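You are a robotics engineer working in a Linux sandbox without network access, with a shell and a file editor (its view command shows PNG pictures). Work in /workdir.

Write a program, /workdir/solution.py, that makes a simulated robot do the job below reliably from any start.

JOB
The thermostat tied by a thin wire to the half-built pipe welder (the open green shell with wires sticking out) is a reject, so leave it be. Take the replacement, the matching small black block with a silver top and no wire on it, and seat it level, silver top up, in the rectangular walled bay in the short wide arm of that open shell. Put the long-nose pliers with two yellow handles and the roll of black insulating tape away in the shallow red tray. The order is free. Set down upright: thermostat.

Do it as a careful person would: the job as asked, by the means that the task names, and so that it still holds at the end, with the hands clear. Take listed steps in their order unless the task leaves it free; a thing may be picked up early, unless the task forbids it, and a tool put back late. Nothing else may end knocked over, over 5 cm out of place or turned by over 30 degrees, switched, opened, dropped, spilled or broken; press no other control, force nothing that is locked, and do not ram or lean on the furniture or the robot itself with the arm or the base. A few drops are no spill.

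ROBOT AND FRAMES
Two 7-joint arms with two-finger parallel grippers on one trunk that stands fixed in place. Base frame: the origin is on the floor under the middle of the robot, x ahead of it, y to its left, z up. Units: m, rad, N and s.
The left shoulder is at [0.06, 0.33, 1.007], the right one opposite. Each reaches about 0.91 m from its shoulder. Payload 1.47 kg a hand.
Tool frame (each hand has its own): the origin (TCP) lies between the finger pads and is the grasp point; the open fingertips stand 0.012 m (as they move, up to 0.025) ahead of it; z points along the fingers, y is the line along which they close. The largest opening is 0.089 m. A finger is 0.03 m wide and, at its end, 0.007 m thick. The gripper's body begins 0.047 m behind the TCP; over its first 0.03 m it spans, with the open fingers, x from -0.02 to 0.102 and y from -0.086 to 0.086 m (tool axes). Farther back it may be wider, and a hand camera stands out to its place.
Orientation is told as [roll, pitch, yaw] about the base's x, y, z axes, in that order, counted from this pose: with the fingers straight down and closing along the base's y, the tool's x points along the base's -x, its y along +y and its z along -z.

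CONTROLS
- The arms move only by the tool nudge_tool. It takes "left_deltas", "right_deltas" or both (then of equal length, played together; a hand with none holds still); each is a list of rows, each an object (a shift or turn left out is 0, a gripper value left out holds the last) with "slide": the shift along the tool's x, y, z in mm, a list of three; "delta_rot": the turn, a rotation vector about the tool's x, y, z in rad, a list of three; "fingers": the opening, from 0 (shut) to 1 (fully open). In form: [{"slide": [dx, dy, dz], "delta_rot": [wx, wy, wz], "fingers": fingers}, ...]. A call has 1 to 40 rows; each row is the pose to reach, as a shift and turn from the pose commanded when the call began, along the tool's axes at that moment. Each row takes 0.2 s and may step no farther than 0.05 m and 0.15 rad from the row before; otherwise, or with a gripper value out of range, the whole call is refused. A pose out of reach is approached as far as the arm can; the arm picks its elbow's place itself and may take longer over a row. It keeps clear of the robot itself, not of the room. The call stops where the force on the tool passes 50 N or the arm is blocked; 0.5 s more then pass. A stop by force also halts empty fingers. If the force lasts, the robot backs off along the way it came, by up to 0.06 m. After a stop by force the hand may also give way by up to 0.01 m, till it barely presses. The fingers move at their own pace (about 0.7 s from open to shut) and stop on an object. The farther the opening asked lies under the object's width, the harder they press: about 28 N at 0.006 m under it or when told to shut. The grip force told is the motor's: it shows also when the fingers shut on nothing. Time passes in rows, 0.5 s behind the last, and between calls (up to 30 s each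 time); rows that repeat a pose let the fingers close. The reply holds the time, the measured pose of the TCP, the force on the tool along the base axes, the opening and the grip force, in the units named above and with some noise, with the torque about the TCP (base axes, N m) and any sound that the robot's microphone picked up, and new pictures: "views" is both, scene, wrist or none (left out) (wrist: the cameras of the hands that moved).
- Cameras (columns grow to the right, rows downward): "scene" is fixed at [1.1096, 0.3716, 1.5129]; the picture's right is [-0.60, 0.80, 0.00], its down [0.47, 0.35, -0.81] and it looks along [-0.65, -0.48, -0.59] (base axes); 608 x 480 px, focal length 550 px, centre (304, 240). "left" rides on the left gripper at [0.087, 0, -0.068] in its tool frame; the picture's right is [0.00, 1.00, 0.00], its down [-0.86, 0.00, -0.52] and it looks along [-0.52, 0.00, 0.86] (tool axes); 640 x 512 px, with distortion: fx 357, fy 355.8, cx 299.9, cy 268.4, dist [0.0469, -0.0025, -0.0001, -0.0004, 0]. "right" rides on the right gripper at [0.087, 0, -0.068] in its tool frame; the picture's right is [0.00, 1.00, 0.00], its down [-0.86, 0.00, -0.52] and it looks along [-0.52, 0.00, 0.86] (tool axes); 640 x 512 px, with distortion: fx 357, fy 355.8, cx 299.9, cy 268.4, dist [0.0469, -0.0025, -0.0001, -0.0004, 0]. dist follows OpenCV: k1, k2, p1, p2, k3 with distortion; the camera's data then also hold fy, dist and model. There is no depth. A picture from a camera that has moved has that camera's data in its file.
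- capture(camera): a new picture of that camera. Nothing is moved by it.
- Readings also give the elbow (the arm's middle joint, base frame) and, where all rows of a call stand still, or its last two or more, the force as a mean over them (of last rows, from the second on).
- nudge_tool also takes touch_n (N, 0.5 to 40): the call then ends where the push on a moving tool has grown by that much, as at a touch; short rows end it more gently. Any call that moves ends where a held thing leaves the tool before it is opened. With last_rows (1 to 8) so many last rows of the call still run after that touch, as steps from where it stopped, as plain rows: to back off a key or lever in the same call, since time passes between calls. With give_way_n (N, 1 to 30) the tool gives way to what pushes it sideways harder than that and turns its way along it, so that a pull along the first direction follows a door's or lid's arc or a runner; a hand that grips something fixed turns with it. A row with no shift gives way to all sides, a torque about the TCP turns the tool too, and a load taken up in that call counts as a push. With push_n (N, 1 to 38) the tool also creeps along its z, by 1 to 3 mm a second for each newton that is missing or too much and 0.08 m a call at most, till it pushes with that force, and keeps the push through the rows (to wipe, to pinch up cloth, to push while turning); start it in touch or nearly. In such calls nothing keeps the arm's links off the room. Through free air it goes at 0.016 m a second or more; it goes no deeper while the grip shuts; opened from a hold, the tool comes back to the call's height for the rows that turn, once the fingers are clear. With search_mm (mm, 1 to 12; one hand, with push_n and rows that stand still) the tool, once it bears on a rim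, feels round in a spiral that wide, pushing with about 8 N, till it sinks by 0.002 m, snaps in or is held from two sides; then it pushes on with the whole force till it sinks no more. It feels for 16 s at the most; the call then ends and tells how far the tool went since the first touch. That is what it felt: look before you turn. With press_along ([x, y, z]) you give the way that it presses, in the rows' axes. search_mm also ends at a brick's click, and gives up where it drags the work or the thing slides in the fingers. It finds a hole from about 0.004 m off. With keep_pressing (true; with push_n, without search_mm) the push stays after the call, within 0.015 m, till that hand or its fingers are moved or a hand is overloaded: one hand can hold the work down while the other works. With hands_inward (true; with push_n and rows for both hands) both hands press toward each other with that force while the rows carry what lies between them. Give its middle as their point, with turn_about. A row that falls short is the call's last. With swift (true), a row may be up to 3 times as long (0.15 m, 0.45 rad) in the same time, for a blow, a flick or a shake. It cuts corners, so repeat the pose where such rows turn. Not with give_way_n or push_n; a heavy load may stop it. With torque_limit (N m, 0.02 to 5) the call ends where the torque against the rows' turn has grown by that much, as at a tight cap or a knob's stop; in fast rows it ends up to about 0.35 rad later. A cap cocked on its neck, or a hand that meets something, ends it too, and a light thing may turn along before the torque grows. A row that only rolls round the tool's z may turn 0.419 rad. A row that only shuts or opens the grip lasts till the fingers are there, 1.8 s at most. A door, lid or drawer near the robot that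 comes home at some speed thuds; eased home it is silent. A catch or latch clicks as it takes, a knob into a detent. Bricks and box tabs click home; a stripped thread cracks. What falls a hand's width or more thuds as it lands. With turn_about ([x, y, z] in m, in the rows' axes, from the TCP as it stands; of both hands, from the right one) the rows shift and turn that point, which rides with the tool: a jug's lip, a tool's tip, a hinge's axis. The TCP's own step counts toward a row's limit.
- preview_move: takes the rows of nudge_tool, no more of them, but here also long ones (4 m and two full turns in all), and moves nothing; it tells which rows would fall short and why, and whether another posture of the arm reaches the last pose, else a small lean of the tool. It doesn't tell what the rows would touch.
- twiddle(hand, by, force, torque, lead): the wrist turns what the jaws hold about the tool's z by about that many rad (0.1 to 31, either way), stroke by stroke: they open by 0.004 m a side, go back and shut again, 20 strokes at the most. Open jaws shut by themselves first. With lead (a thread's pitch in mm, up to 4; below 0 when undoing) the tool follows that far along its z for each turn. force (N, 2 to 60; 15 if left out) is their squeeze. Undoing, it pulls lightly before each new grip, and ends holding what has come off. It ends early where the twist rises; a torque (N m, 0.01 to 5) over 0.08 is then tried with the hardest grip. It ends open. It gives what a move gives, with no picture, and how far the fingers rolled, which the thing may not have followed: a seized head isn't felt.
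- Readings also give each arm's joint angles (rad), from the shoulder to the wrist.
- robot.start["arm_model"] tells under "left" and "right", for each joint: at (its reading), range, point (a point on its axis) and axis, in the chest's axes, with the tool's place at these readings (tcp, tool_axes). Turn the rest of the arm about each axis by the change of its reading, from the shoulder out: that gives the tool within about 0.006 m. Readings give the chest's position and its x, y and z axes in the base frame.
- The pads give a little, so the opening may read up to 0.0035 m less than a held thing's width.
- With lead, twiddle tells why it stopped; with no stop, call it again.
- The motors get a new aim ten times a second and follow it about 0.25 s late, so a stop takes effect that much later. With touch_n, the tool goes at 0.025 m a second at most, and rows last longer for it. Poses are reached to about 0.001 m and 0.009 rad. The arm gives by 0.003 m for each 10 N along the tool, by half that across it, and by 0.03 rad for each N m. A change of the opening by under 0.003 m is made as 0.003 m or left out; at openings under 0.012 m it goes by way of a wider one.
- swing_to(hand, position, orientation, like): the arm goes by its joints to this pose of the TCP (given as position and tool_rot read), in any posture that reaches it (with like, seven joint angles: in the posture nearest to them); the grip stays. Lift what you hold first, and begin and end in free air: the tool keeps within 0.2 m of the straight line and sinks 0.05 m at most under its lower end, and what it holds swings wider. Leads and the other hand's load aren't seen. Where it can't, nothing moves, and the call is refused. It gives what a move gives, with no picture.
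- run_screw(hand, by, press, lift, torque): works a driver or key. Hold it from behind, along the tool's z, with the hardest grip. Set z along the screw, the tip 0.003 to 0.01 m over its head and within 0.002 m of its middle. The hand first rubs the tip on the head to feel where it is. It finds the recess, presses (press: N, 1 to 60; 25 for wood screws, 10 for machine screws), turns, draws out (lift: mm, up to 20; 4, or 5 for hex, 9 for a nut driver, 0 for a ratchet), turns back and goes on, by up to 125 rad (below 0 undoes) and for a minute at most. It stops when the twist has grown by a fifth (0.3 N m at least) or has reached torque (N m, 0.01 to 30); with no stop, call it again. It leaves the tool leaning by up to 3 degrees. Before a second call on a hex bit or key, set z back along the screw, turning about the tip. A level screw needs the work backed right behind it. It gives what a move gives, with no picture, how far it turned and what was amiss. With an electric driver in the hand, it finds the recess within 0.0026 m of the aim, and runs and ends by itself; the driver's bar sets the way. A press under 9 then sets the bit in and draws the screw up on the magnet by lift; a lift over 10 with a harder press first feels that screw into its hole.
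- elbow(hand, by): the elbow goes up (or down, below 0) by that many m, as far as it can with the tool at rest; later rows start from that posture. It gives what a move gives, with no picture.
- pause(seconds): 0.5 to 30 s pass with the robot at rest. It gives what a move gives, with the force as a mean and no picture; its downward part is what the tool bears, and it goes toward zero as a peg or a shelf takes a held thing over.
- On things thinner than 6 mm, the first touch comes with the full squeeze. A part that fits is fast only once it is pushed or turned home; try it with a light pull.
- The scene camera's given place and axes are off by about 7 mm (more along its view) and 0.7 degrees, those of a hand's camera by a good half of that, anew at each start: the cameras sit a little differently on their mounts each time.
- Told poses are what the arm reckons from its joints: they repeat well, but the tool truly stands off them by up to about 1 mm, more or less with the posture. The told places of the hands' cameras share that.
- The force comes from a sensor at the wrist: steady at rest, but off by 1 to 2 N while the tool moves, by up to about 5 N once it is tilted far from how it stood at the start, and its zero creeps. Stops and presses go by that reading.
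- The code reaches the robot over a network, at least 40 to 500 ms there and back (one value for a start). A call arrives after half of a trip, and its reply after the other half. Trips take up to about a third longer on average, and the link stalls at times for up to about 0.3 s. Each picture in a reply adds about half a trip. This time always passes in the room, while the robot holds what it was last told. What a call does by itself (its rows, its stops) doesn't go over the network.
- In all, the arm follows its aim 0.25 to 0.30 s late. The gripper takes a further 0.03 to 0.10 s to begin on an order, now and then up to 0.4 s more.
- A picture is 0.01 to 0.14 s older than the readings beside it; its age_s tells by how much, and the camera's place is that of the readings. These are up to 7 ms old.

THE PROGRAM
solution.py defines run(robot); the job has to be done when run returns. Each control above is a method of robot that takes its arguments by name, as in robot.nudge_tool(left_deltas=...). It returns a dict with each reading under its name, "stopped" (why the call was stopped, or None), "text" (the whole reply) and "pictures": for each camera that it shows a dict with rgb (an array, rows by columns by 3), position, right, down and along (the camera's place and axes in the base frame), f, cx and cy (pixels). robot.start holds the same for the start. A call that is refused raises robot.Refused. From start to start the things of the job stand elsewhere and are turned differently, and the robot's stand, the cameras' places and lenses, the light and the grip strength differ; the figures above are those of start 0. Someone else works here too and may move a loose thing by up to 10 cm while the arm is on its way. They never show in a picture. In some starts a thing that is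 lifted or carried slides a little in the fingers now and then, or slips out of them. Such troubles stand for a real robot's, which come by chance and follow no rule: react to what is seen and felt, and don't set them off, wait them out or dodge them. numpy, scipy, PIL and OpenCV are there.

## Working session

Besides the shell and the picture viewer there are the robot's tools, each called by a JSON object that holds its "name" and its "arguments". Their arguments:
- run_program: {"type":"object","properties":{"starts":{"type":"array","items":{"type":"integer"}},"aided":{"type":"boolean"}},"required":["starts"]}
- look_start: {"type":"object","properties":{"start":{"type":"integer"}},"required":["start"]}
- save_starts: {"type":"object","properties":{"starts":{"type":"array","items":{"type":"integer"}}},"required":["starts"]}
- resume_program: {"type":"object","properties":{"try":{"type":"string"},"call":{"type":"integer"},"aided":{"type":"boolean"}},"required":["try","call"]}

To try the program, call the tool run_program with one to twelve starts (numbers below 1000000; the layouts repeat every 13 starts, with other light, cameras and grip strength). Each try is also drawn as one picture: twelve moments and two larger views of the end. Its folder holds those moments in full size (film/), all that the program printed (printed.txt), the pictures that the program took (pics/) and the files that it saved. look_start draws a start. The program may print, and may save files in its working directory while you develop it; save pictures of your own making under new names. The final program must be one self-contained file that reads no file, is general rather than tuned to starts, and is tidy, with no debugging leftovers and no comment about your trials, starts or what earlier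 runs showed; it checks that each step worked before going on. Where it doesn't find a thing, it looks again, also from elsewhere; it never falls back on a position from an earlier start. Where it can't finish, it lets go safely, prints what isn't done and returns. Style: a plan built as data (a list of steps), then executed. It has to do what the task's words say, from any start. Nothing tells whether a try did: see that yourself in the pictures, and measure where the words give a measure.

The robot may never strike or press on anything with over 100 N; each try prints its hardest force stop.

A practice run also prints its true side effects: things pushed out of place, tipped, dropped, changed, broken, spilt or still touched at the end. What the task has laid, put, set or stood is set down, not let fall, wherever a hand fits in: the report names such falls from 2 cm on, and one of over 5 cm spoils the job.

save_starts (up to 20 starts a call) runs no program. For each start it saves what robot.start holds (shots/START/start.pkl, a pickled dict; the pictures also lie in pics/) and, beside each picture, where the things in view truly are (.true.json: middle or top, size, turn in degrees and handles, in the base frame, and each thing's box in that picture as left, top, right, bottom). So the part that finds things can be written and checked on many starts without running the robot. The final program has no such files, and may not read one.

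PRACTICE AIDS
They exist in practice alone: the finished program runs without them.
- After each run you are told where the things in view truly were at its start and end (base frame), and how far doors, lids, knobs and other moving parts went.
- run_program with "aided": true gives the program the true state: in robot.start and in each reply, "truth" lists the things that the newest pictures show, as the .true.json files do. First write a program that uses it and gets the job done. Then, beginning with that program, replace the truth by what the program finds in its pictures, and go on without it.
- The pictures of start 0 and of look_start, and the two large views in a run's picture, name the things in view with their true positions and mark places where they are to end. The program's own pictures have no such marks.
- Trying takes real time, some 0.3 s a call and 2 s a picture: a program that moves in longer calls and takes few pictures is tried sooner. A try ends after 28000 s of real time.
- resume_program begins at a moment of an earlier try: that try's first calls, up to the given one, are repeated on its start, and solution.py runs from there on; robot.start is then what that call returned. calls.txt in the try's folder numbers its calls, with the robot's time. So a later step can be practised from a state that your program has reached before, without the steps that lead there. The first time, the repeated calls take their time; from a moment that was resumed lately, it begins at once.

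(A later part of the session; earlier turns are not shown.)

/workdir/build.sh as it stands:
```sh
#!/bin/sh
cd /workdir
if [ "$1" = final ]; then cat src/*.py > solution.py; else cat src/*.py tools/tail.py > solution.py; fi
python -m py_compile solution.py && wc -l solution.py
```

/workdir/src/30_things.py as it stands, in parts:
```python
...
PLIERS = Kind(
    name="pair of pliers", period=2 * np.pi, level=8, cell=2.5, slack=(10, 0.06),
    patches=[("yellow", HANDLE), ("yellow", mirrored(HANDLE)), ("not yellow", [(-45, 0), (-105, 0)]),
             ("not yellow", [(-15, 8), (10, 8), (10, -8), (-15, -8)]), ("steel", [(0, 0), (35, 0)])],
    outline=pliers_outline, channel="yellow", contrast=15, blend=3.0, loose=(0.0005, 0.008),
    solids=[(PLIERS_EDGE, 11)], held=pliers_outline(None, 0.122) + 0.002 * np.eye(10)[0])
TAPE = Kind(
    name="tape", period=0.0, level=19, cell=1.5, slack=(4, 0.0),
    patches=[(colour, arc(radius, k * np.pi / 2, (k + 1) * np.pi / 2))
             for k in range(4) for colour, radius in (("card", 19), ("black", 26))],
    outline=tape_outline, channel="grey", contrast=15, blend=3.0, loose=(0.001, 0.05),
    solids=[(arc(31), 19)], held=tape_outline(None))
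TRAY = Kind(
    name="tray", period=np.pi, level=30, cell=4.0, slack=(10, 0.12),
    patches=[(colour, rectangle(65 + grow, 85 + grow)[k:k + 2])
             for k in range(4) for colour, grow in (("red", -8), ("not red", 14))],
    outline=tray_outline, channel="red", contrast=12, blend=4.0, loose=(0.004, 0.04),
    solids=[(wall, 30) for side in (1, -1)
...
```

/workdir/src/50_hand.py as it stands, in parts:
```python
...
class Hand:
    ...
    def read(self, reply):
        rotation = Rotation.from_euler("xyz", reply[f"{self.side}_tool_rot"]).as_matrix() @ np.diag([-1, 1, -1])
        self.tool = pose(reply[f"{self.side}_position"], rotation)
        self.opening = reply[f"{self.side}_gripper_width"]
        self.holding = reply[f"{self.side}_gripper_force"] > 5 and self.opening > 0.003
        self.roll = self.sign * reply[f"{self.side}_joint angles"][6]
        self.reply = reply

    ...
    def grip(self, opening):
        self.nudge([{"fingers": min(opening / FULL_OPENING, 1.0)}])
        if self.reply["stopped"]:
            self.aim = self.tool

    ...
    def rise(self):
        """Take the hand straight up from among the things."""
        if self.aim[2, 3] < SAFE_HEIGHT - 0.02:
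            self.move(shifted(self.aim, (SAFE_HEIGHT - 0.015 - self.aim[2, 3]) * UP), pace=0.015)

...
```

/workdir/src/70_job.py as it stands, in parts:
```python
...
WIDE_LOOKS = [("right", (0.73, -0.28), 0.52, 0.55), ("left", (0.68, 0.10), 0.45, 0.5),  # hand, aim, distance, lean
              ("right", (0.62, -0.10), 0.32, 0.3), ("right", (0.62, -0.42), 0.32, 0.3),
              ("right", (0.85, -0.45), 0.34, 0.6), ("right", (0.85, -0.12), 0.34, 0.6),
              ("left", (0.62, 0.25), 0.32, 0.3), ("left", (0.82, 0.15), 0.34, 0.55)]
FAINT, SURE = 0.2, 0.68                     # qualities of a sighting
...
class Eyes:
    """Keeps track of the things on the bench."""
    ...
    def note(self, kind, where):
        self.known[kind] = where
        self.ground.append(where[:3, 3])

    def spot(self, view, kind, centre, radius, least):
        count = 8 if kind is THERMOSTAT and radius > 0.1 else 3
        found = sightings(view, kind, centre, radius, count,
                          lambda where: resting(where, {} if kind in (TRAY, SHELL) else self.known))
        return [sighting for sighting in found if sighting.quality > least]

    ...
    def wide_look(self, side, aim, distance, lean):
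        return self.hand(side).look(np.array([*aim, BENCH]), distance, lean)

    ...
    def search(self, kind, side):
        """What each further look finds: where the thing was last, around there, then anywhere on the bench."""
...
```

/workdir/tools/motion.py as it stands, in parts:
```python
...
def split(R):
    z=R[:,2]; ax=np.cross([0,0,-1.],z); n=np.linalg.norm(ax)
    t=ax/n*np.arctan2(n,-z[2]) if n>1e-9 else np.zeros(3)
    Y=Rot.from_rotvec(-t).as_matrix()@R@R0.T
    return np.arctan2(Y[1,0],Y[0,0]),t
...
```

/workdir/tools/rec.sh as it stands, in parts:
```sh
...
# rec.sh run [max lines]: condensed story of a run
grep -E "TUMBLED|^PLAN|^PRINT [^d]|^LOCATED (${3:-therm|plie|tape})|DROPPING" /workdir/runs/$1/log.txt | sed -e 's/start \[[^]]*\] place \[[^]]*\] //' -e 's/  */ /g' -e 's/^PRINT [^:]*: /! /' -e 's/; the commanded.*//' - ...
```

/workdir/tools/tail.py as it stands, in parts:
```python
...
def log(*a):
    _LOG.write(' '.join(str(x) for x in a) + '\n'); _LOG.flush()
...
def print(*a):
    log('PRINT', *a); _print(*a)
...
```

View /workdir/view/a.png

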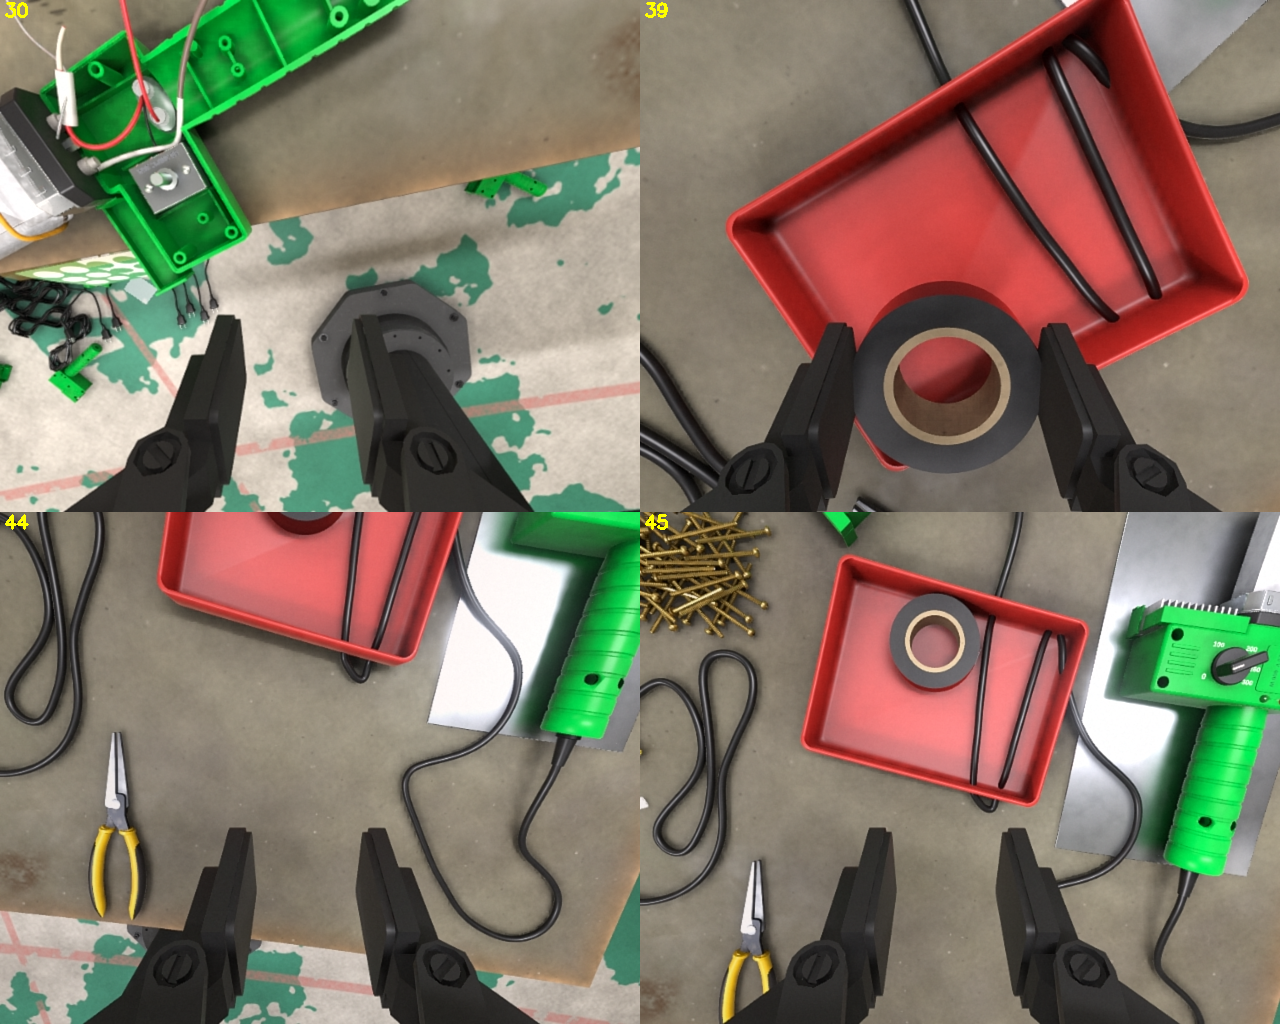

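```bash
cd /workdir && for d in runs/*; do n=${d##*start}; n=${n%%[^0-9]*}; [ -f $d/log.txt ] || continue; L=$((n % 13)); python - "$d" $L <<'EOF'
import sys,re,numpy as np
d,L=sys.argv[1],sys.argv[2]
T=[np.array([float(x) for x in re.search(r'\[(.*?)\]',l).group(1).split()]) for l in open(d+'/log.txt') if l.startswith('LOCATED tray')]
if len(T)>1:
    T=np.array(T); m=np.linalg.norm(T[:,:2]-T[0,:2],axis=1)
    if m.max()>4 or L in('9',): print(L,d[5:],'first',T[0],'moves',np.round(m).astype(int).tolist()[:14])
EOF
done | sort -n | cut -c1-170
```

```text
0 010_start13 first [ 740.3 -251.7  807.1    4.6  104.8] moves [0, 5, 5, 2, 2, 2]
0 012_start13 first [ 739.8 -250.4  806.4    4.5  104.9] moves [0, 3, 3, 7, 7, 7, 7, 7, 7]
0 027_start208 first [ 739.8 -251.3  805.9    4.7  104.8] moves [0, 1, 2, 8, 8, 8]
2 012_start28 first [ 7.241e+02 -2.090e+02  8.007e+02  7.000e-01  1.607e+02] moves [0, 5, 6, 6, 5, 5, 5, 5, 5, 5, 15, 15, 16, 16]
2 021_start28 first [ 7.239e+02 -2.087e+02  8.002e+02  7.000e-01  1.608e+02] moves [0, 16, 16, 16, 16, 16]
2 026_start106 first [ 718.5 -213.8  802.5    1.3  160.3] moves [0, 3, 3, 6, 13, 13, 14, 14, 14]
3 023_start3 first [ 766.2 -172.4  800.9    1.4   88.4] moves [0, 0, 0, 0, 1, 12, 19, 20, 20, 20]
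7 026_start111 first [ 769.1 -222.7  803.2    1.2   88.2] moves [0, 0, 0, 1, 4, 4, 4]
8 027_start216 first [ 779.2 -250.9  803.8    3.4  101.3] moves [0, 2, 1, 1, 2, 1, 1, 1, 2, 2, 2, 11, 10, 10]
9 022_start9 first [ 778.3 -220.1  805.4    3.   166. ] moves [0, 5, 5, 47]
9 023_start9 first [ 777.9 -219.8  805.4    3.   166. ] moves [0, 4, 4, 4, 5, 18, 18, 18, 18, 18, 18, 18, 17, 17]
9 027_start217 first [ 777.4 -220.2  804.     2.8  165.9] moves [0, 102, 102, 103, 106, 106, 106, 109, 104, 92, 92, 92, 92, 88]
11 021_start24 first [ 818.9 -166.5  801.6    1.1   90.2] moves [0, 0, 0, 0, 6, 6, 5, 5, 6, 6, 6]
12 021_start90 first [ 834.1 -198.4  806.7    4.8   19.7] moves [0, 4, 4, 4, 4, 4]
12 026_start116 first [ 834.2 -196.7  806.2    4.7   19.9] moves [0, 4, 4, 5, 5, 5]
```

```bash
cd /workdir && for r in 022_start9 023_start9; do echo == $r; grep -E "^PLAN|^LOCATED tray|^SET|^PRINT|DROPP|refit tray" runs/$r/log.txt | sed -e 's/  */ /g' | cut -c1-230 | head -24; done; ls runs | grep -E "start(9|22|35|48|61|74|87|100|113)$"
cat > solution.py <<'EOF'
def run(robot):
    last = None
    for k in range(14):
        r = robot.capture(camera="scene")
        t = [t for t in r["truth"] if t["name"] == "thermostat tray"]
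        if t:
            print(r.get("time"), t[0].get("centre"), t[0].get("yaw"), t[0].get("tilt"))
        robot.pause(seconds=25)
EOF
```

```text
== 022_start9
PLAN thermostat left Bay cost 2.7 pads [ 0. 0. 26.] open 16 lean 0 start [581.3 -29.8 800.7 0. 15.3] place [582.6 229.4 802.5 0. -73.1] gaps pick 21.8 place 3.2 body 2.2 2.0s
DROPPING thermostat share over obstacles 0.14 at 0.98
LOCATED tray [ 778.3 -220.1 805.4 3. 166. ] TRUE [0.778, -0.219, 0.82] yaw -14.0 tilt 3 [0.8, 0.84]
PLAN tape right Tray cost 11.8 pads [ 0. 0. 13.8] open 78 lean 19 start [ 599.5 -280.2 798.9 0.8 0. ] place [ 761.3 -180.8 805.5 3. -44. ] gaps pick 72.5 place 4.0 body 5.0 6.4s
DROPPING tape share over obstacles 0.5 at 0.64
PRINT put the insulating tape in the red tray: dropped; looking again
LOCATED tray [ 773.5 -220. 802.2 1. 166.8] TRUE [0.774, -0.22, 0.817] yaw -13.0 tilt 1 [0.8, 0.833]
PLAN tape right Tray cost 12.5 pads [ 0. 0. 13.8] open 78 lean 19 start [ 661.4 -223.9 799.1 0.5 0. ] place [ 763.1 -176.4 803.9 1. -58.2] gaps pick 11.6 place 3.4 body 10.6 7.7s
DROPPING tape share over obstacles 0.74 at 0.8
LOCATED tray [ 773.4 -219.9 801.1 0.3 165.2] TRUE [0.773, -0.219, 0.815] yaw -15.0 tilt 0 [0.8, 0.831]
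PLAN pliers right Tray cost 4.2 pads [-62. 0. 4.5] open 61 lean 14 start [668.3 -84.9 800. 0. 2.2] place [ 795.5 -204.9 803. 0.3 42.2] gaps pick 18.4 place 8.8 body 5.4 3.2s
DROPPING pliers share over obstacles 0.6 at 0.8
PRINT put the long-nose pliers in the red tray: dropped; looking again
LOCATED tray [ 731. -218.8 804.7 2.5 143.4] TRUE [0.731, -0.218, 0.819] yaw -37.0 tilt 3 [0.8, 0.838]
PLAN pliers right Tray cost 4.5 pads [-62. 0. 4.5] open 61 lean 9 start [ 763. -143.5 826.5 5.5 20.3] place [ 757.1 -211.7 805.8 2.5 18.4] gaps pick 3.8 place 6.4 body 5.6 3.7s
DROPPING pliers share over obstacles 0.9 at 0.74
== 023_start9
PLAN thermostat left Bay cost 3.3 pads [ 0. 0. 26.] open 16 lean -0>0 tilt 0>0 start [581.3 -29.7 800.6 0. 15.3] place [582.7 229.9 802.5 0. -73.1] gaps pick 20.9 place 2.8 body 2.0 3.1s
DROPPING thermostat share over obstacles 0.14 at 0.98
PRINT seat the spare thermostat in the shell's bay: dropped; looking again
PRINT seat the spare thermostat in the shell's bay: there is no way to move the thermostat
LOCATED tray [ 777.9 -219.8 805.4 3. 166. ] TRUE [0.778, -0.219, 0.82] yaw -14.0 tilt 3 [0.8, 0.84]
PLAN tape right Tray cost 11.7 pads [ 0. 0. 13.8] open 78 lean 19>21 tilt 0>3 start [ 599. -280. 799.2 0.4 0. ] place [ 762.9 -181. 805.5 3. -44. ] gaps pick 72.4 place 4.6 body 7.2 9.2s
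DROPPING tape share over obstacles 0.48 at 0.64
PRINT put the insulating tape in the red tray: dropped; looking again
LOCATED tray [ 776.1 -216.6 806.6 4.1 159.2] TRUE [0.777, -0.216, 0.821] yaw -21.0 tilt 4 [0.8, 0.842]
PLAN tape right Tray cost 11.1 pads [ 0. 0. 11.] open 78 lean 16>16 tilt 9>4 start [ 619.1 -219.4 803.3 9.3 16.1] place [ 772.2 -176.5 809.5 4.1 24.3] gaps pick 38.4 place 3.6 body 11.8 6.9s
 refit tray support 0.97 moved [ 0.3 0.9 0.2 0.2 1.5 -1.5] TRUE [0.777, -0.216, 0.821] yaw -21.0 tilt 4 [0.8, 0.842]
SET DOWN tape off [ 0.6 -0.3 -0.2 5.6 1.6 0.3] tips 4.9
LOCATED tray [ 776.1 -216.1 805.9 4.2 159.4] TRUE [0.777, -0.216, 0.82] yaw -21.0 tilt 5 [0.8, 0.84]
LOCATED tray [ 775.8 -216.1 805.9 4.2 159.3] TRUE [0.777, -0.216, 0.82] yaw -21.0 tilt 5 [0.8, 0.84]
PLAN pliers right Tray cost 6.9 pads [-62. 0. 4.5] open 61 lean 14>11 tilt 0>4 start [667.9 -84.9 800. 0. 2.2] place [ 803.4 -207.8 806.2 4.2 38.4] gaps pick 75.5 place 6.4 body 2.0 4.0s
DROPPING pliers share over obstacles 0.72 at 0.9
PRINT put the long-nose pliers in the red tray: dropped; looking again
LOCATED tray [ 776.5 -214.8 805.4 3.9 159.5] TRUE [0.777, -0.215, 0.82] yaw -20.0 tilt 4 [0.8, 0.839]
PLAN pliers right Bench cost 13.3 pads [ 0. 0. 37.] open 31 lean 17>13 tilt 39>39 start [ 785.8 -183.6 840.7 39. 31.4] place [ 666.4 -109. 812.5 38.8 31.4] gaps pick 4.8 place 45.9 body 40.4 4.7s
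SET DOWN pliers off [ 0. 1.7 2.7 2. 2.4 -2.4] tips -5.8
LOCATED tray [ 765.8 -206. 805.8 4. 155.7] TRUE [0.767, -0.206, 0.82] yaw -24.0 tilt 4 [0.8, 0.84]
PLAN tape right Tray cost 10.8 pads [ 0. 0. 13.8] open 78 lean 17>17 tilt 5>4 start [ 773.7 -177.1 809.5 4.6 30.1] place [ 767. -164.8 808.7 4. 35.8] gaps pick 8.0 place 4.1 body 13.0 3.6s
PLAN tape right Tray cost 10.8 pads [ 0. 0. 13.8] open 78 lean 17>17 tilt 5>4 start [ 773.7 -177.1 809.5 4.6 30.1] place [ 767. -164.8 808.7 4. 35.8] gaps pick 8.0 place 4.1 body 13.0 5.2s
PRINT put the long-nose pliers in the red tray: the tape is no longer where it was; looking again
006_start9
022_start9
023_start9
025_start9
```

{"name": "run_program", "arguments": {"starts": [217,9], "aided": true}}

```text
start 217: the program ran to its end; ended at 359 s after 28 calls; force stops 0; side effects: none; picture: runs/028_start217/film.png
truly, at the start (base frame, m): spare thermostat middle [0.58, -0.03, 0.815], turned -165.0 degrees; thermostat bay of the half-built welder top [0.582, 0.229, 0.802], turned -73.0 degrees; long-nose pliers middle [0.642, -0.078, 0.805], turned -178.0 degrees; thermostat tray middle [0.778, -0.219, 0.82], turned -14.0 degrees; insulating tape middle [0.599, -0.28, 0.809], turned 18.0 degrees; cord brown core middle [0.611, 0.207, 0.822]; black lamp link middle [0.605, 0.231, 0.813]; short red lamp lead middle [0.615, 0.247, 0.826]; short lead sleeve middle [0.619, 0.255, 0.829], turned -23.0 degrees; half-built pipe welder middle [0.589, 0.222, 0.82], turned -73.0 degrees; long red lamp lead middle [0.652, 0.216, 0.825]; cord blue core middle [0.659, 0.197, 0.823]; rubber band middle [0.591, 0.295, 0.822]; cord grommet middle [0.666, 0.106, 0.808], turned -76.0 degrees; splice sleeve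 middle [0.668, 0.213, 0.827], turned -23.0 degrees; thermostat capillary middle [0.653, 0.263, 0.823]
truly, at the end (base frame, m): spare thermostat middle [0.58, -0.03, 0.815], turned -165.0 degrees; thermostat bay of the half-built welder top [0.582, 0.229, 0.802], turned -73.0 degrees; long-nose pliers middle [0.642, -0.078, 0.805], turned -178.0 degrees; thermostat tray middle [0.778, -0.219, 0.82], turned -14.0 degrees; insulating tape middle [0.599, -0.28, 0.809], turned 18.0 degrees; cord brown core middle [0.611, 0.207, 0.822]; black lamp link middle [0.605, 0.231, 0.813]; short red lamp lead middle [0.615, 0.247, 0.826]; short lead sleeve middle [0.619, 0.255, 0.829], turned -23.0 degrees; half-built pipe welder middle [0.589, 0.222, 0.82], turned -73.0 degrees; long red lamp lead middle [0.652, 0.216, 0.825]; cord blue core middle [0.659, 0.197, 0.823]; rubber band middle [0.591, 0.295, 0.822]; cord grommet middle [0.666, 0.106, 0.808], turned -76.0 degrees; splice sleeve middle [0.668, 0.213, 0.827], turned -23.0 degrees; thermostat capillary middle [0.653, 0.263, 0.823]
None [0.778, -0.219, 0.82] -14.0 3
None [0.778, -0.219, 0.82] -14.0 3
None [0.778, -0.219, 0.82] -14.0 3
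None [0.778, -0.219, 0.82] -14.0 3
None [0.778, -0.219, 0.82] -14.0 3
None [0.778, -0.219, 0.82] -14.0 3
None [0.778, -0.219, 0.82] -14.0 3
None [0.778, -0.219, 0.82] -14.0 3
None [0.778, -0.219, 0.82] -14.0 3
None [0.778, -0.219, 0.82] -14.0 3
None [0.778, -0.219, 0.82] -14.0 3
None [0.778, -0.219, 0.82] -14.0 3
None [0.778, -0.219, 0.82] -14.0 3
None [0.778, -0.219, 0.82] -14.0 3

start 9: the program ran to its end; ended at 368 s after 28 calls; force stops 0; side effects: none; picture: runs/028_start9/film.png
truly, at the start (base frame, m): spare thermostat middle [0.58, -0.03, 0.815], turned -165.0 degrees; thermostat bay of the half-built welder top [0.582, 0.229, 0.802], turned -73.0 degrees; long-nose pliers middle [0.642, -0.078, 0.805], turned -178.0 degrees; thermostat tray middle [0.778, -0.219, 0.82], turned -14.0 degrees; insulating tape middle [0.599, -0.28, 0.809], turned 18.0 degrees; cord brown core middle [0.611, 0.207, 0.822]; black lamp link middle [0.605, 0.231, 0.813]; short red lamp lead middle [0.614, 0.248, 0.826]; half-built pipe welder middle [0.589, 0.222, 0.82], turned -73.0 degrees; short lead sleeve middle [0.619, 0.255, 0.829], turned -23.0 degrees; rubber band middle [0.591, 0.295, 0.822]; long red lamp lead middle [0.652, 0.216, 0.825]; bubble wrap middle [0.588, 0.322, 0.82], its own corners [[0.592, 0.369, 0.817], [0.612, 0.295, 0.827], [0.63, 0.283, 0.826], [0.6, 0.365, 0.809]], 44% lying open; cord blue core middle [0.659, 0.197, 0.823]; splice sleeve middle [0.668, 0.213, 0.827], turned -23.0 degrees; thermostat capillary middle [0.653, 0.263, 0.823]
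truly, at the end (base frame, m): spare thermostat middle [0.58, -0.03, 0.815], turned -165.0 degrees; thermostat bay of the half-built welder top [0.582, 0.229, 0.802], turned -73.0 degrees; long-nose pliers middle [0.642, -0.078, 0.805], turned -178.0 degrees; thermostat tray middle [0.778, -0.219, 0.82], turned -14.0 degrees; insulating tape middle [0.599, -0.28, 0.809], turned 18.0 degrees; cord brown core middle [0.611, 0.207, 0.822]; black lamp link middle [0.605, 0.231, 0.813]; short red lamp lead middle [0.614, 0.248, 0.826]; half-built pipe welder middle [0.589, 0.222, 0.82], turned -73.0 degrees; short lead sleeve middle [0.619, 0.255, 0.829], turned -23.0 degrees; rubber band middle [0.591, 0.295, 0.822]; long red lamp lead middle [0.652, 0.216, 0.825]; bubble wrap middle [0.588, 0.322, 0.82], its own corners [[0.592, 0.369, 0.817], [0.612, 0.295, 0.827], [0.63, 0.283, 0.826], [0.6, 0.365, 0.809]], 44% lying open; cord blue core middle [0.659, 0.197, 0.823]; splice sleeve middle [0.668, 0.213, 0.827], turned -23.0 degrees; thermostat capillary middle [0.653, 0.263, 0.823]
None [0.778, -0.219, 0.82] -14.0 3
None [0.778, -0.219, 0.82] -14.0 3
None [0.778, -0.219, 0.82] -14.0 3
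None [0.778, -0.219, 0.82] -14.0 3
None [0.778, -0.219, 0.82] -14.0 3
None [0.778, -0.219, 0.82] -14.0 3
None [0.778, -0.219, 0.82] -14.0 3
None [0.778, -0.219, 0.82] -14.0 3
None [0.778, -0.219, 0.82] -14.0 3
None [0.778, -0.219, 0.82] -14.0 3
None [0.778, -0.219, 0.82] -14.0 3
None [0.778, -0.219, 0.82] -14.0 3
None [0.778, -0.219, 0.82] -14.0 3
None [0.778, -0.219, 0.82] -14.0 3
```

```bash
cd /workdir && cat > /tmp/probe.py <<'EOF'

def run(robot):
    def show(tag):
        r = robot.capture(camera="scene")
        T = {t["name"]: t for t in r["truth"]}
        print(tag, *[f'{n[-4:]} {T[n].get("centre")} {T[n].get("yaw")} {T[n].get("tilt")} |' for n in ("thermostat tray", "insulating tape") if n in T], hand.reply["right_wrist_force"], hand.reply["time"])
    hand = Hand(robot, "right")
    show("start")
    hand.grip(0.066); show("open")
    for k in range(4):
        hand.read(robot.pause(seconds=0.5)); show("wait")
    hand.rise(); show("risen")
    for k in range(10):
        hand.read(robot.pause(seconds=1)); show("wait")
EOF
cat src/*.py /tmp/probe.py > solution.py
```

```text
(no output)
```

{"name": "resume_program", "arguments": {"try": "027_start217", "call": 41, "aided": true}}

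```text
start 217: the program ran to its end; ended at 173 s after 33 calls; force stops 0; side effects: none; picture: runs/029_start217/film.png
truly, at the start (base frame, m): spare thermostat middle [0.58, -0.03, 0.815], turned -165.0 degrees; thermostat bay of the half-built welder top [0.582, 0.229, 0.802], turned -73.0 degrees; long-nose pliers middle [0.642, -0.078, 0.805], turned -178.0 degrees; thermostat tray middle [0.778, -0.219, 0.82], turned -14.0 degrees; insulating tape middle [0.599, -0.28, 0.809], turned 18.0 degrees; cord brown core middle [0.611, 0.207, 0.822]; black lamp link middle [0.605, 0.231, 0.813]; short red lamp lead middle [0.615, 0.247, 0.826]; short lead sleeve middle [0.619, 0.255, 0.829], turned -23.0 degrees; half-built pipe welder middle [0.589, 0.222, 0.82], turned -73.0 degrees; long red lamp lead middle [0.652, 0.216, 0.825]; cord blue core middle [0.659, 0.197, 0.823]; rubber band middle [0.591, 0.295, 0.822]; cord grommet middle [0.666, 0.106, 0.808], turned -76.0 degrees; splice sleeve middle [0.668, 0.213, 0.827], turned -23.0 degrees; thermostat capillary middle [0.653, 0.263, 0.823]
truly, at the end (base frame, m): spare thermostat middle [0.581, 0.229, 0.817], turned 105.0 degrees; thermostat bay of the half-built welder top [0.582, 0.229, 0.802], turned -73.0 degrees; long-nose pliers middle [0.642, -0.078, 0.805], turned -178.0 degrees; thermostat tray middle [0.768, -0.209, 0.816], turned -17.0 degrees; insulating tape middle [0.754, -0.168, 0.814], turned -37.0 degrees; half-built welder flex middle [0.791, -0.021, 0.804]; long-nose pliers moving arm middle [0.615, -0.1, 0.805], turned to 0.0 degrees (shut 0.0, open -14.0); finished welder flex middle [0.699, -0.345, 0.806]; finished welder plug middle [0.927, -0.27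, 0.808], turned 176.0 degrees; long brass bolt middle [0.91, -0.047, 0.806], turned 64.0 degrees; wide sleeve middle [0.756, 0.016, 0.801], turned -60.0 degrees; long brass bolt middle [0.917, -0.046, 0.813], turned 132.0 degrees; wide sleeve middle [0.808, 0.016, 0.801], turned 9.0 degrees; long brass bolt middle [0.919, -0.045, 0.806], turned 64.0 degrees; long brass bolt middle [0.917, -0.046, 0.802], turned -24.0 degrees; long brass bolt middle [0.928, -0.054, 0.805], turned 71.0 degrees
truly, parts that move: long-nose pliers moving arm turns from 0 (shut) to -14 (open) degrees: 0 at the start, 0 to 0 on the way, 0 at the end; finished welder dial turns from 0 (shut) to 240 (open) degrees: 0 at the start, 0 to 0 on the way, 0 at the end
start tray [0.778, -0.22, 0.816] -14.0 1 | tape [0.763, -0.181, 0.815] -26.0 3 | [-0.7, 0.3, 2.4] 149.3
open tray [0.776, -0.216, 0.817] -15.0 1 | tape [0.761, -0.175, 0.815] -30.0 1 | [0.0, 0.6, 0.2] 150.4
wait tray [0.772, -0.212, 0.817] -16.0 1 | tape [0.757, -0.171, 0.815] -34.0 1 | [0.0, 0.6, 0.2] 151.5
wait tray [0.768, -0.209, 0.816] -17.0 1 | tape [0.754, -0.168, 0.814] -37.0 1 | [-0.1, 0.6, 0.1] 152.7
wait tray [0.768, -0.209, 0.816] -17.0 1 | tape [0.754, -0.168, 0.814] -37.0 1 | [0.1, 0.7, 0.2] 153.8
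wait tray [0.768, -0.209, 0.816] -17.0 1 | tape [0.754, -0.168, 0.814] -37.0 1 | [0.0, 0.7, 0.1] 155.0
risen tray [0.768, -0.209, 0.816] -17.0 1 | tape [0.754, -0.168, 0.814] -37.0 1 | [-0.7, 0.5, 0.1] 156.5
wait tray [0.768, -0.209, 0.816] -17.0 1 | tape [0.754, -0.168, 0.814] -37.0 1 | [-0.6, 0.3, 0.0] 158.1
wait tray [0.768, -0.209, 0.816] -17.0 1 | tape [0.754, -0.168, 0.814] -37.0 1 | [-0.7, 0.5, -0.1] 159.7
wait tray [0.768, -0.209, 0.816] -17.0 1 | tape [0.754, -0.168, 0.814] -37.0 1 | [-0.6, 0.5, 0.0] 161.4
wait tray [0.768, -0.209, 0.816] -17.0 1 | tape [0.754, -0.168, 0.814] -37.0 1 | [-0.5, 0.4, 0.0] 163.0
wait tray [0.768, -0.209, 0.816] -17.0 1 | tape [0.754, -0.168, 0.814] -37.0 1 | [-0.5, 0.4, 0.0] 164.7
wait tray [0.768, -0.209, 0.816] -17.0 1 | tape [0.754, -0.168, 0.814] -37.0 1 | [-0.6, 0.3, 0.0] 166.3
wait tray [0.768, -0.209, 0.816] -17.0 1 | tape [0.754, -0.168, 0.814] -37.0 1 | [-0.7, 0.3, 0.0] 167.9
wait tray [0.768, -0.209, 0.816] -17.0 1 | tape [0.754, -0.168, 0.814] -37.0 1 | [-0.6, 0.5, 0.0] 169.6
wait tray [0.768, -0.209, 0.816] -17.0 1 | tape [0.754, -0.168, 0.814] -37.0 1 | [-0.6, 0.5, 0.1] 171.2
wait tray [0.768, -0.209, 0.816] -17.0 1 | tape [0.754, -0.168, 0.814] -37.0 1 | [-0.6, 0.4, -0.2] 172.9
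```

```bash
cd /workdir && ./build.sh && awk '/PLAN pair/{f=1} f{print}' runs/027_start216/log.txt | grep -vE "spot|aslant|mount|TROUBLE|PRINT" | sed -e 's/ q \[[^]]*\] el [0-9.]*//' -e 's/  */ /g' -e 's/nudge //' -e 's/; the commanded.*//' -e 's/start \[[^]]*\] place \[[^]]*\] //' | grep -E "PLAN|LOCATED pair|held|left the tool| [12][0-9]\.[0-9] F|SET" | cut -c1-190 | head -70
```

```text
1703 solution.py
PLAN pair of pliers right Tray cost 7.0 pads [-55. 0. 4.5] open 61 lean 14>14 tilt 0>0 gaps pick 56.8 place 6.6 body 2.0 2.9s
 #45 154.3 r n=1 [0.6134, -0.1369, 0.8277] w 0.0317 27.9 F [0.7, -1.7, 3.0] heard: thud
 #46 155.8 r n=7 [0.6133, -0.1364, 0.8511] w 0.0 20.5 F [-0.2, -0.8, -0.1] PIC stopped in row 4 (right hand): the held thing left the tool
 #47 157.0 r n=3 [0.6131, -0.1372, 0.8849] w 0.0 20.1 F [-0.1, -0.7, -0.2] 
LOCATED pair of pliers [ 670.1 -121.3 800. 0. -3.7] 
PLAN pair of pliers right Tray cost 7.0 pads [-55. 0. 4.5] open 61 lean 14>14 tilt 0>0 gaps pick 68.6 place 7.2 body 2.0 2.1s
 #56 179.2 r n=1 [0.6157, -0.1177, 0.8277] w 0.0317 26.9 F [-1.1, -1.0, 3.7] heard: thud
 #57 180.5 r n=7 [0.6144, -0.1183, 0.8456] w 0.0 22.2 F [-0.1, -0.9, -0.3] PIC stopped in row 4 (right hand): the held thing left the tool
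 #58 181.8 r n=3 [0.614, -0.1185, 0.8853] w 0.0 22.0 F [0.3, -0.9, -0.1] 
LOCATED pair of pliers [ 671.4 -129.1 800. 0. 4.3] 
PLAN pair of pliers right Tray cost 6.4 pads [-62. 0. 4.5] open 61 lean 7>7 tilt 0>0 gaps pick 65.5 place 16.6 body 2.0 3.5s
 #67 205.8 r n=1 [0.6073, -0.1342, 0.8263] w 0.032 27.0 F [-1.2, -1.5, 3.7] heard: thud
 #68 207.6 r n=6 [0.6064, -0.1349, 0.8647] w 0.032 26.9 F [-0.3, -1.3, -1.1] PIC 
 held pair of pliers support 0.69 moved [ 0.1 0.1 -1.6 -0.2 39.8 -1.9] at [ 670.3 -130.3 834.2 2.2 4. ] 0.1s 
 #69 209.4 r n=11 [0.6713, -0.1937, 0.8661] w 0.0 22.9 F [0.1, -0.8, 0.1] PIC stopped in row 5 (right hand): the held thing left the tool
 #70 210.5 r n=2 [0.6708, -0.1938, 0.8845] w 0.0 22.5 F [0.0, -0.6, 0.0] 
LOCATED pair of pliers [ 724.7 -157.5 799.9 0.1 19.4] 
PLAN pair of pliers right Tray cost 13.7 pads [-82. 0. 4.5] open 61 lean 0>-0 tilt 0>0 gaps pick 9.4 place 3.0 body 2.0 2.9s
 #79 230.9 r n=1 [0.648, -0.1842, 0.8251] w 0.0301 26.7 F [-1.1, 0.1, 3.4] heard: thud
 #80 232.7 r n=7 [0.6479, -0.1857, 0.8646] w 0.0 21.2 F [0.0, -1.2, 0.3] PIC stopped in row 7 (right hand): the held thing left the tool
 #81 233.8 r n=2 [0.6478, -0.1861, 0.885] w 0.0 21.7 F [0.2, -0.8, 0.4] 
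LOCATED pair of pliers [ 715.8 -141.2 799.9 0.1 25.7] 
PLAN pair of pliers right Tray cost 8.3 pads [-55. 0. 4.5] open 53 lean 14>14 tilt 0>0 gaps pick 4.4 place 7.2 body 2.0 3.0s
 #90 255.5 r n=1 [0.6674, -0.1649, 0.8277] w 0.0317 27.0 F [-1.6, -1.5, 4.0] heard: thud
 #91 256.6 r n=6 [0.667, -0.1641, 0.8489] w 0.0 21.4 F [0.2, -1.0, 0.4] PIC stopped in row 3 (right hand): the held thing left the tool
 #92 257.9 r n=3 [0.6666, -0.1646, 0.8845] w 0.0 22.6 F [-0.7, -1.2, 0.0] 
LOCATED pair of pliers [ 721.6 -147.8 799.9 0.1 30.3] 
PLAN pair of pliers right Tray cost 20.1 pads [-82. 0. 4.5] open 53 lean 0>-0 tilt 0>0 gaps pick 2.2 place 4.0 body 1.0 2.7s
 #101 278.7 r n=1 [0.6516, -0.1896, 0.8248] w 0.0301 24.7 F [0.5, -1.2, 3.2] heard: thud
 #102 280.8 r n=7 [0.6509, -0.1898, 0.864] w 0.0301 24.7 F [-0.1, -0.9, -0.9] PIC 
 held pair of pliers support 0.69 moved [-0.3 -0.1 -0.2 -0.2 19.1 10. ] at [ 720.8 -149. 837.1 0.8 30.3] 0.1s 
 #103 282.7 r n=7 [0.7286, -0.2652, 0.8646] w 0.0 20.2 F [-0.2, -1.3, 0.7] PIC stopped in row 6 (right hand): the held thing left the tool
 #104 283.8 r n=2 [0.7288, -0.2653, 0.8854] w 0.0 20.6 F [0.0, -1.0, 0.4] 
LOCATED pair of pliers [ 756.6 -181.6 828.2 6.4 45.2] 
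LOCATED pair of pliers [ 756.8 -181.6 827.5 6.1 45.2] 
PLAN pair of pliers right Tray cost 6.8 pads [-62. 0. 4.5] open 61 lean 4>7 tilt 6>0 gaps pick 8.4 place 17.0 body 2.0 3.8s
 #125 351.5 r n=1 [0.7138, -0.2267, 0.854] w 0.032 27.1 F [-2.1, -0.6, 5.9] heard: thud
 #126 353.0 r n=4 [0.7135, -0.228, 0.8684] w 0.032 27.3 F [-0.2, -0.6, -0.8] PIC 
 held pair of pliers support 0.67 moved [ -0.3 0.4 -1.6 -0.2 -15.7 -13.2] at [ 755.4 -182.9 840.4 5.3 44.6] 0.1s 
 #127 354.6 r n=4 [0.7453, -0.258, 0.8641] w 0.032 27.4 F [-0.2, -1.2, -0.3] PIC 
 held pair of pliers support 0.67 moved [-0.2 0. -0.2 -0.2 1.5 1.5] at [ 794.9 -220.4 837.8 0.3 36.9] 0.1s 
 #128 356.8 r n=7 [0.7476, -0.2609, 0.839] w 0.032 27.3 F [-0.1, -1.1, -1.0] touch 
 #129 359.4 r n=8 [0.7478, -0.261, 0.8303] w 0.032 27.3 F [0.3, -0.6, 1.1] touch stopped in row 8 (right hand): the force on the tool changed by as much as was asked
SET DOWN pair of pliers off [ 0.2 -0.1 1.3 3.2 3.6 -4.7] tips 1.6
LOCATED pair of pliers [ 803.1 -225.3 803.7 19.8 33.7] 
LOCATED pair of pliers [ 807.4 -229.8 812.4 37.7 31.9] 
```

```bash
cd /workdir && cat > tools/slips.py <<'EOF'
import glob,re,collections,sys
tot=collections.defaultdict(lambda:[0,0])
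for d in sorted(glob.glob('/workdir/runs/*')):
    try: L=open(d+'/log.txt').read().split('\n')
    except FileNotFoundError: continue
    if any('DROPPING' in l for l in L): continue
    ev=[];cur=None
    for l in L:
        if l.startswith('PLAN') and 'DRAG' not in l:
            m=re.match(r'PLAN (?:pair of )?(\w+) \w+ (\w+).*?pads \[(.*?)\].*?lean (-?\d+)',l)
            cur=[m.group(1)[:2],m.group(3).split()[0],m.group(4),'-'] if m else None
            if cur: ev.append(cur)
        elif cur and 'left the tool' in l and l.startswith('  #'): cur[3]='X'
        elif cur and l.startswith('SET DOWN') and cur[3]=='-': cur[3]='o'
    ev=[e for e in ev if e[3]!='-']
    if any(e[3]=='X' for e in ev):
        print(d.split('/')[-1],' '.join(f'{e[0]}{e[3]}'+(f'({e[1]},{e[2]})' if e[0]=='pl' else '') for e in ev))
        for e in ev: tot[e[0]][0]+=e[3]=='X'; tot[e[0]][1]+=1
print(dict(tot))
EOF
python tools/slips.py
```

```text
008_start3 tho tao plX(-63.,7) plX(-63.,7) plX(-63.,7) plX(-63.,7) plX(-63.,7) plX(-63.,7) plX(-63.,7) plX(-63.,7) plX(-63.,7) plX(-63.,7) plX(-63.,7) plX(-63.,7) plX(-72.,7) plX(-72.,7)
012_start24 thX tho tho tho taX tao tao plo(-62.,21) plX(-62.,14)
012_start27 tho tao plo(-62.,14) plo(-62.,21) plo(-62.,21) plX(-62.,12) plo(-62.,13)
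012_start28 tho tao plo(-62.,7) plX(-62.,7) plo(-62.,7) plo(-62.,7) plo(-62.,2) plo(-72.,7) plo(-55.,13) plo(-62.,10) plo(-62.,26) plo(-62.,13) plo(-47.,7) tao
012_start30 tho tao plo(-62.,21) plo(-62.,21) plo(-62.,21) plo(-62.,21) plo(-62.,21) plo(-62.,21) plo(-62.,21) plo(-62.,21) plo(-62.,21) plo(-62.,21) plo(-62.,21) plo(-62.,21) plo(-62.,21) plo(-62.,21) plo(-62.,21) plo(-62.,21) plX(-62.,21) plo(-62.,21) plo(-62.,21)
015_start27 tho taX tao plo(-62.,14)
021_start24 tho tao plo(-62.,21) plX(-62.,14)
021_start27 tho tao plX(-62.,14)
021_start30 tho thX tho tao plo(-62.,21)
026_start106 tho tao plX(-62.,7) plo(0.,-0) plo(-62.,7)
026_start114 thX tho tao plo(-62.,28)
027_start209 thX thX tho tao plo(-62.,14)
027_start211 thX tho tao plX(-62.,7) plX(-62.,7) plo(-62.,30)
027_start216 tho tao plX(-55.,14) plX(-55.,14) plX(-62.,7) plX(-82.,0) plX(-55.,14) plX(-82.,0) plo(-62.,4)
027_start217 tho tao tao taX tao tao tao tao tao plo(-62.,21)
{'th': [6, 24], 'ta': [3, 26], 'pl': [29, 72]}
```

```bash
cd /workdir && for r in 027_start216 027_start211 027_start209 012_start30; do echo == $r; grep -E "held |^SET|left the tool" runs/$r/log.txt | grep -v "PRINT\|TROUBLE" | sed -e 's/ q \[[^]]*\] el [0-9.]*//' -e 's/  */ /g' -e 's/; the commanded.*//' -e 's/ at \[.*//' -e 's/(.* hand): the held thing//'| cut -c1-130 | head -22; done
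```

```text
== 027_start216
 held thermostat support 0.88 moved [-0. -0.3 -0.4 -0.7 13. 18. ]
 held thermostat support 0.87 moved [ 0.1 0.3 -0.1 -0.6 -23.9 -29.2]
SET DOWN thermostat off [ 0.1 0.5 -0.8 -0.2 0.5 -1.9] tips 19.6
SET DOWN thermostat off [ 0.1 0.3 -0. -0.2 0.5 -1.9] tips 19.6
 held tape support 0.95 moved [ 0.5 0.5 5.2 -1.4 109.1 6.7]
 held tape support 0.93 moved [-0.1 0. -0.3 -1.7 17.5 2.4]
SET DOWN tape off [ 0.5 -0.6 3.8 2. -2.9 3.4] tips 2.4
 #46 155.8 nudge r n=7 [0.6133, -0.1364, 0.8511] w 0.0 20.5 F [-0.2, -0.8, -0.1] PIC stopped in row 4  left the tool
 #57 180.5 nudge r n=7 [0.6144, -0.1183, 0.8456] w 0.0 22.2 F [-0.1, -0.9, -0.3] PIC stopped in row 4  left the tool
 held pair of pliers support 0.69 moved [ 0.1 0.1 -1.6 -0.2 39.8 -1.9]
 #69 209.4 nudge r n=11 [0.6713, -0.1937, 0.8661] w 0.0 22.9 F [0.1, -0.8, 0.1] PIC stopped in row 5  left the tool
 #80 232.7 nudge r n=7 [0.6479, -0.1857, 0.8646] w 0.0 21.2 F [0.0, -1.2, 0.3] PIC stopped in row 7  left the tool
 #91 256.6 nudge r n=6 [0.667, -0.1641, 0.8489] w 0.0 21.4 F [0.2, -1.0, 0.4] PIC stopped in row 3  left the tool
 held pair of pliers support 0.69 moved [-0.3 -0.1 -0.2 -0.2 19.1 10. ]
 #103 282.7 nudge r n=7 [0.7286, -0.2652, 0.8646] w 0.0 20.2 F [-0.2, -1.3, 0.7] PIC stopped in row 6  left the tool
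 held pair of pliers support 0.67 moved [ -0.3 0.4 -1.6 -0.2 -15.7 -13.2]
 held pair of pliers support 0.67 moved [-0.2 0. -0.2 -0.2 1.5 1.5]
SET DOWN pair of pliers off [ 0.2 -0.1 1.3 3.2 3.6 -4.7] tips 1.6
== 027_start211
 #11 57.5 nudge l n=6 [0.6089, -0.0017, 0.8831] w 0.0 23.2 F [-0.2, 0.0, 0.0] PIC stopped in row 6  left the tool
 held thermostat support 0.89 moved [ 0.1 0.1 -1.2 0.1 32.7 2.7]
 held thermostat support 0.83 moved [ 0.1 -0.2 0.3 -0.1 -30.5 -25.9]
SET DOWN thermostat off [ 0.1 0.1 -0.7 -2.1 0.6 -3.8] tips 20.7
SET DOWN thermostat off [-0.3 1. 0.2 4.9 0.8 3.2] tips 20.9
 held tape support 0.97 moved [-0.2 -0. -0.6 0.2 9.2 0.3]
 held tape support 0.95 moved [ 0.2 -0.1 0.4 0.2 4.2 -0.1]
SET DOWN tape off [ 0.5 -0.3 1.7 -4. 4.1 1.8] tips 5.0
 #54 189.1 nudge r n=7 [0.6031, -0.0875, 0.8674] w 0.0 3.3 F [-0.1, -0.2, -0.3] PIC stopped in row 7  left the tool
 held pair of pliers support 0.72 moved [-0. 0.1 -1.2 -0.2 24.9 -2. ]
 #66 216.8 nudge r n=9 [0.6884, -0.1454, 0.8679] w 0.0 23.1 F [-0.3, 0.2, 0.2] PIC stopped in row 6  left the tool
 held pair of pliers support 0.72 moved [-0.1 -0.1 -1.7 -0.1 14.4 5.6]
 held pair of pliers support 0.74 moved [-0.2 -0.1 -0.3 0. 2. 6.6]
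SET DOWN pair of pliers off [0.3 0.6 6.7 1.3 0.6 4.6] tips 2.8
== 027_start209
 #11 59.2 nudge l n=6 [0.5842, -0.0144, 0.8835] w 0.0 20.9 F [0.0, 0.2, -0.3] PIC stopped in row 6  left the tool
 #19 89.8 nudge l n=6 [0.5826, -0.0126, 0.8837] w 0.0 23.0 F [-0.3, 0.1, -0.1] PIC stopped in row 6  left the tool
 held thermostat support 0.95 moved [ 0.2 -0. -1.2 0.1 37.1 1.4]
 held thermostat support 0.90 moved [ 0.2 0.1 0.4 -0.5 -34.9 -73.5]
SET DOWN thermostat off [ 0.7 0.6 -0.6 -0. -1.4 -1.3] tips 20.8
SET DOWN thermostat off [-0.1 -0.1 -0. -0. -1.4 -1.3] tips 20.8
 held tape support 0.91 moved [-0.1 -0. 0.5 -1.9 15.4 -0.3]
 held tape support 0.92 moved [-0.1 -0.2 -0.1 -2.1 6.3 0.5]
SET DOWN tape off [ 0.3 0.2 4.6 1. 1.5 -4.6] tips 12.7
 held pair of pliers support 0.70 moved [-0.3 0. -0.6 0. 15.3 -3.9]
 held pair of pliers support 0.74 moved [-0.2 -0.2 -1.4 0.1 12.9 4. ]
SET DOWN pair of pliers off [ 1.2 -0.5 5.7 -1.2 -4.9 0.8] tips 8.1
== 012_start30
 held thermostat support 0.73 moved [-0.2 0.1 0.3 1.1 -8.1 -2.6]
 held thermostat support 0.76 moved [-0.4 0.1 -0.3 0.8 -0.1 -1.5]
SET DOWN thermostat off [ 0.1 0.8 3.5 2.8 -1.5 2.4] tips 10.0
SET PRESSED off [ 0.1 -0.2 -0.4 -1.1 -0.3 -2.5]
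 held tape support 1.00 moved [ 0.1 0.6 -0.5 -0.4 -24.9 -0.1]
 held tape support 1.00 moved [ 0.1 0.2 -0.3 -0.6 25.8 0.1]
SET DOWN tape off [ 0.4 0.6 1.1 2.2 5.1 -2.2] tips 9.8
 held pliers support 0.76 moved [ 0.4 0.3 -2.7 -0.2 52.8 -4.1]
SET DOWN pliers off [ 0.5 0.1 -1.9 3.1 -3.5 1.8] tips 0.3
 held pliers support 0.74 moved [ 0.7 0.1 -3.8 0.1 74.4 -7. ]
SET DOWN pliers off [ 0.4 0.5 -1.6 -3.9 -5.1 4.7] tips 1.6
 held pliers support 0.74 moved [ 0.4 0.3 -2.6 -0.1 51. -4.3]
SET DOWN pliers off [ 0. 0.5 -2.5 -0.7 2.1 2.9] tips 0.3
 held pliers support 0.77 moved [ 0.1 0.3 -2.2 -0.3 28.2 -1.8]
SET DOWN pliers off [ 0.3 -0.1 -1.9 -3.6 0.2 -2.9] tips 0.2
 held pliers support 0.73 moved [ 0.4 0.3 -2.5 -0.1 47.8 4.2]
SET DOWN pliers off [ 0.8 0.4 -2.2 0.1 -1.2 3.1] tips 0.2
 held pliers support 0.76 moved [-0.1 0.3 -2.3 -0.3 17.9 -4.3]
SET DOWN pliers off [ 0.8 -0.2 -1.9 0.1 1.2 -1.7] tips 0.1
 held pliers support 0.76 moved [ 0.2 0.3 -2.1 -0.2 34.4 -7.4]
SET DOWN pliers off [-0.2 -0.1 -1.9 2. 0.8 1.3] tips 0.3
 held pliers support 0.76 moved [ 0.2 0.2 -2. -0.2 38.8 3. ]
```

```bash
cd /workdir && cat > tools/exp10.py <<'EOF'

PLAN = PLAN[1:]
TRIES = (3, 0)
def _survey(self):
    look = WIDE_LOOKS[0]
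    self.wide_views.append(self.wide_look(*look))
    for kind in (TRAY, PLIERS, TAPE):
        for sighting in self.spot(self.wide_views[-1], kind, look[1], 0.36, SURE)[:1]:
            self.note(kind, sighting.pose)
Eyes.survey = _survey
EOF
cat src/*.py tools/tail.py tools/exp10.py > solution.py
cat > tools/trays.py <<'EOF'
import sys,re,glob,numpy as np
for d in sorted(glob.glob(f'/workdir/runs/{sys.argv[1]}*')):
    out=[];first=None
    for l in open(d+'/log.txt'):
        if l.startswith('LOCATED tray'):
            v=np.array([float(x) for x in re.search(r'\[(.*?)\]',l).group(1).split()])
            first=v if first is None else first
            s=f'({v[0]-first[0]:.0f},{v[1]-first[1]:.0f},{(v[4]-first[4]+90)%180-90:.0f}d t{v[3]:.0f})'
            if not out or out[-1]!=s: out.append(s)
        elif l.startswith('SET DOWN'): out.append(l.split()[2][:2].upper())
        elif 'left the tool' in l and l.startswith('  #'): out.append('X')
    print(d.split('/')[-1],' '.join(out)[:200])
EOF
```

```text
(no output)
```

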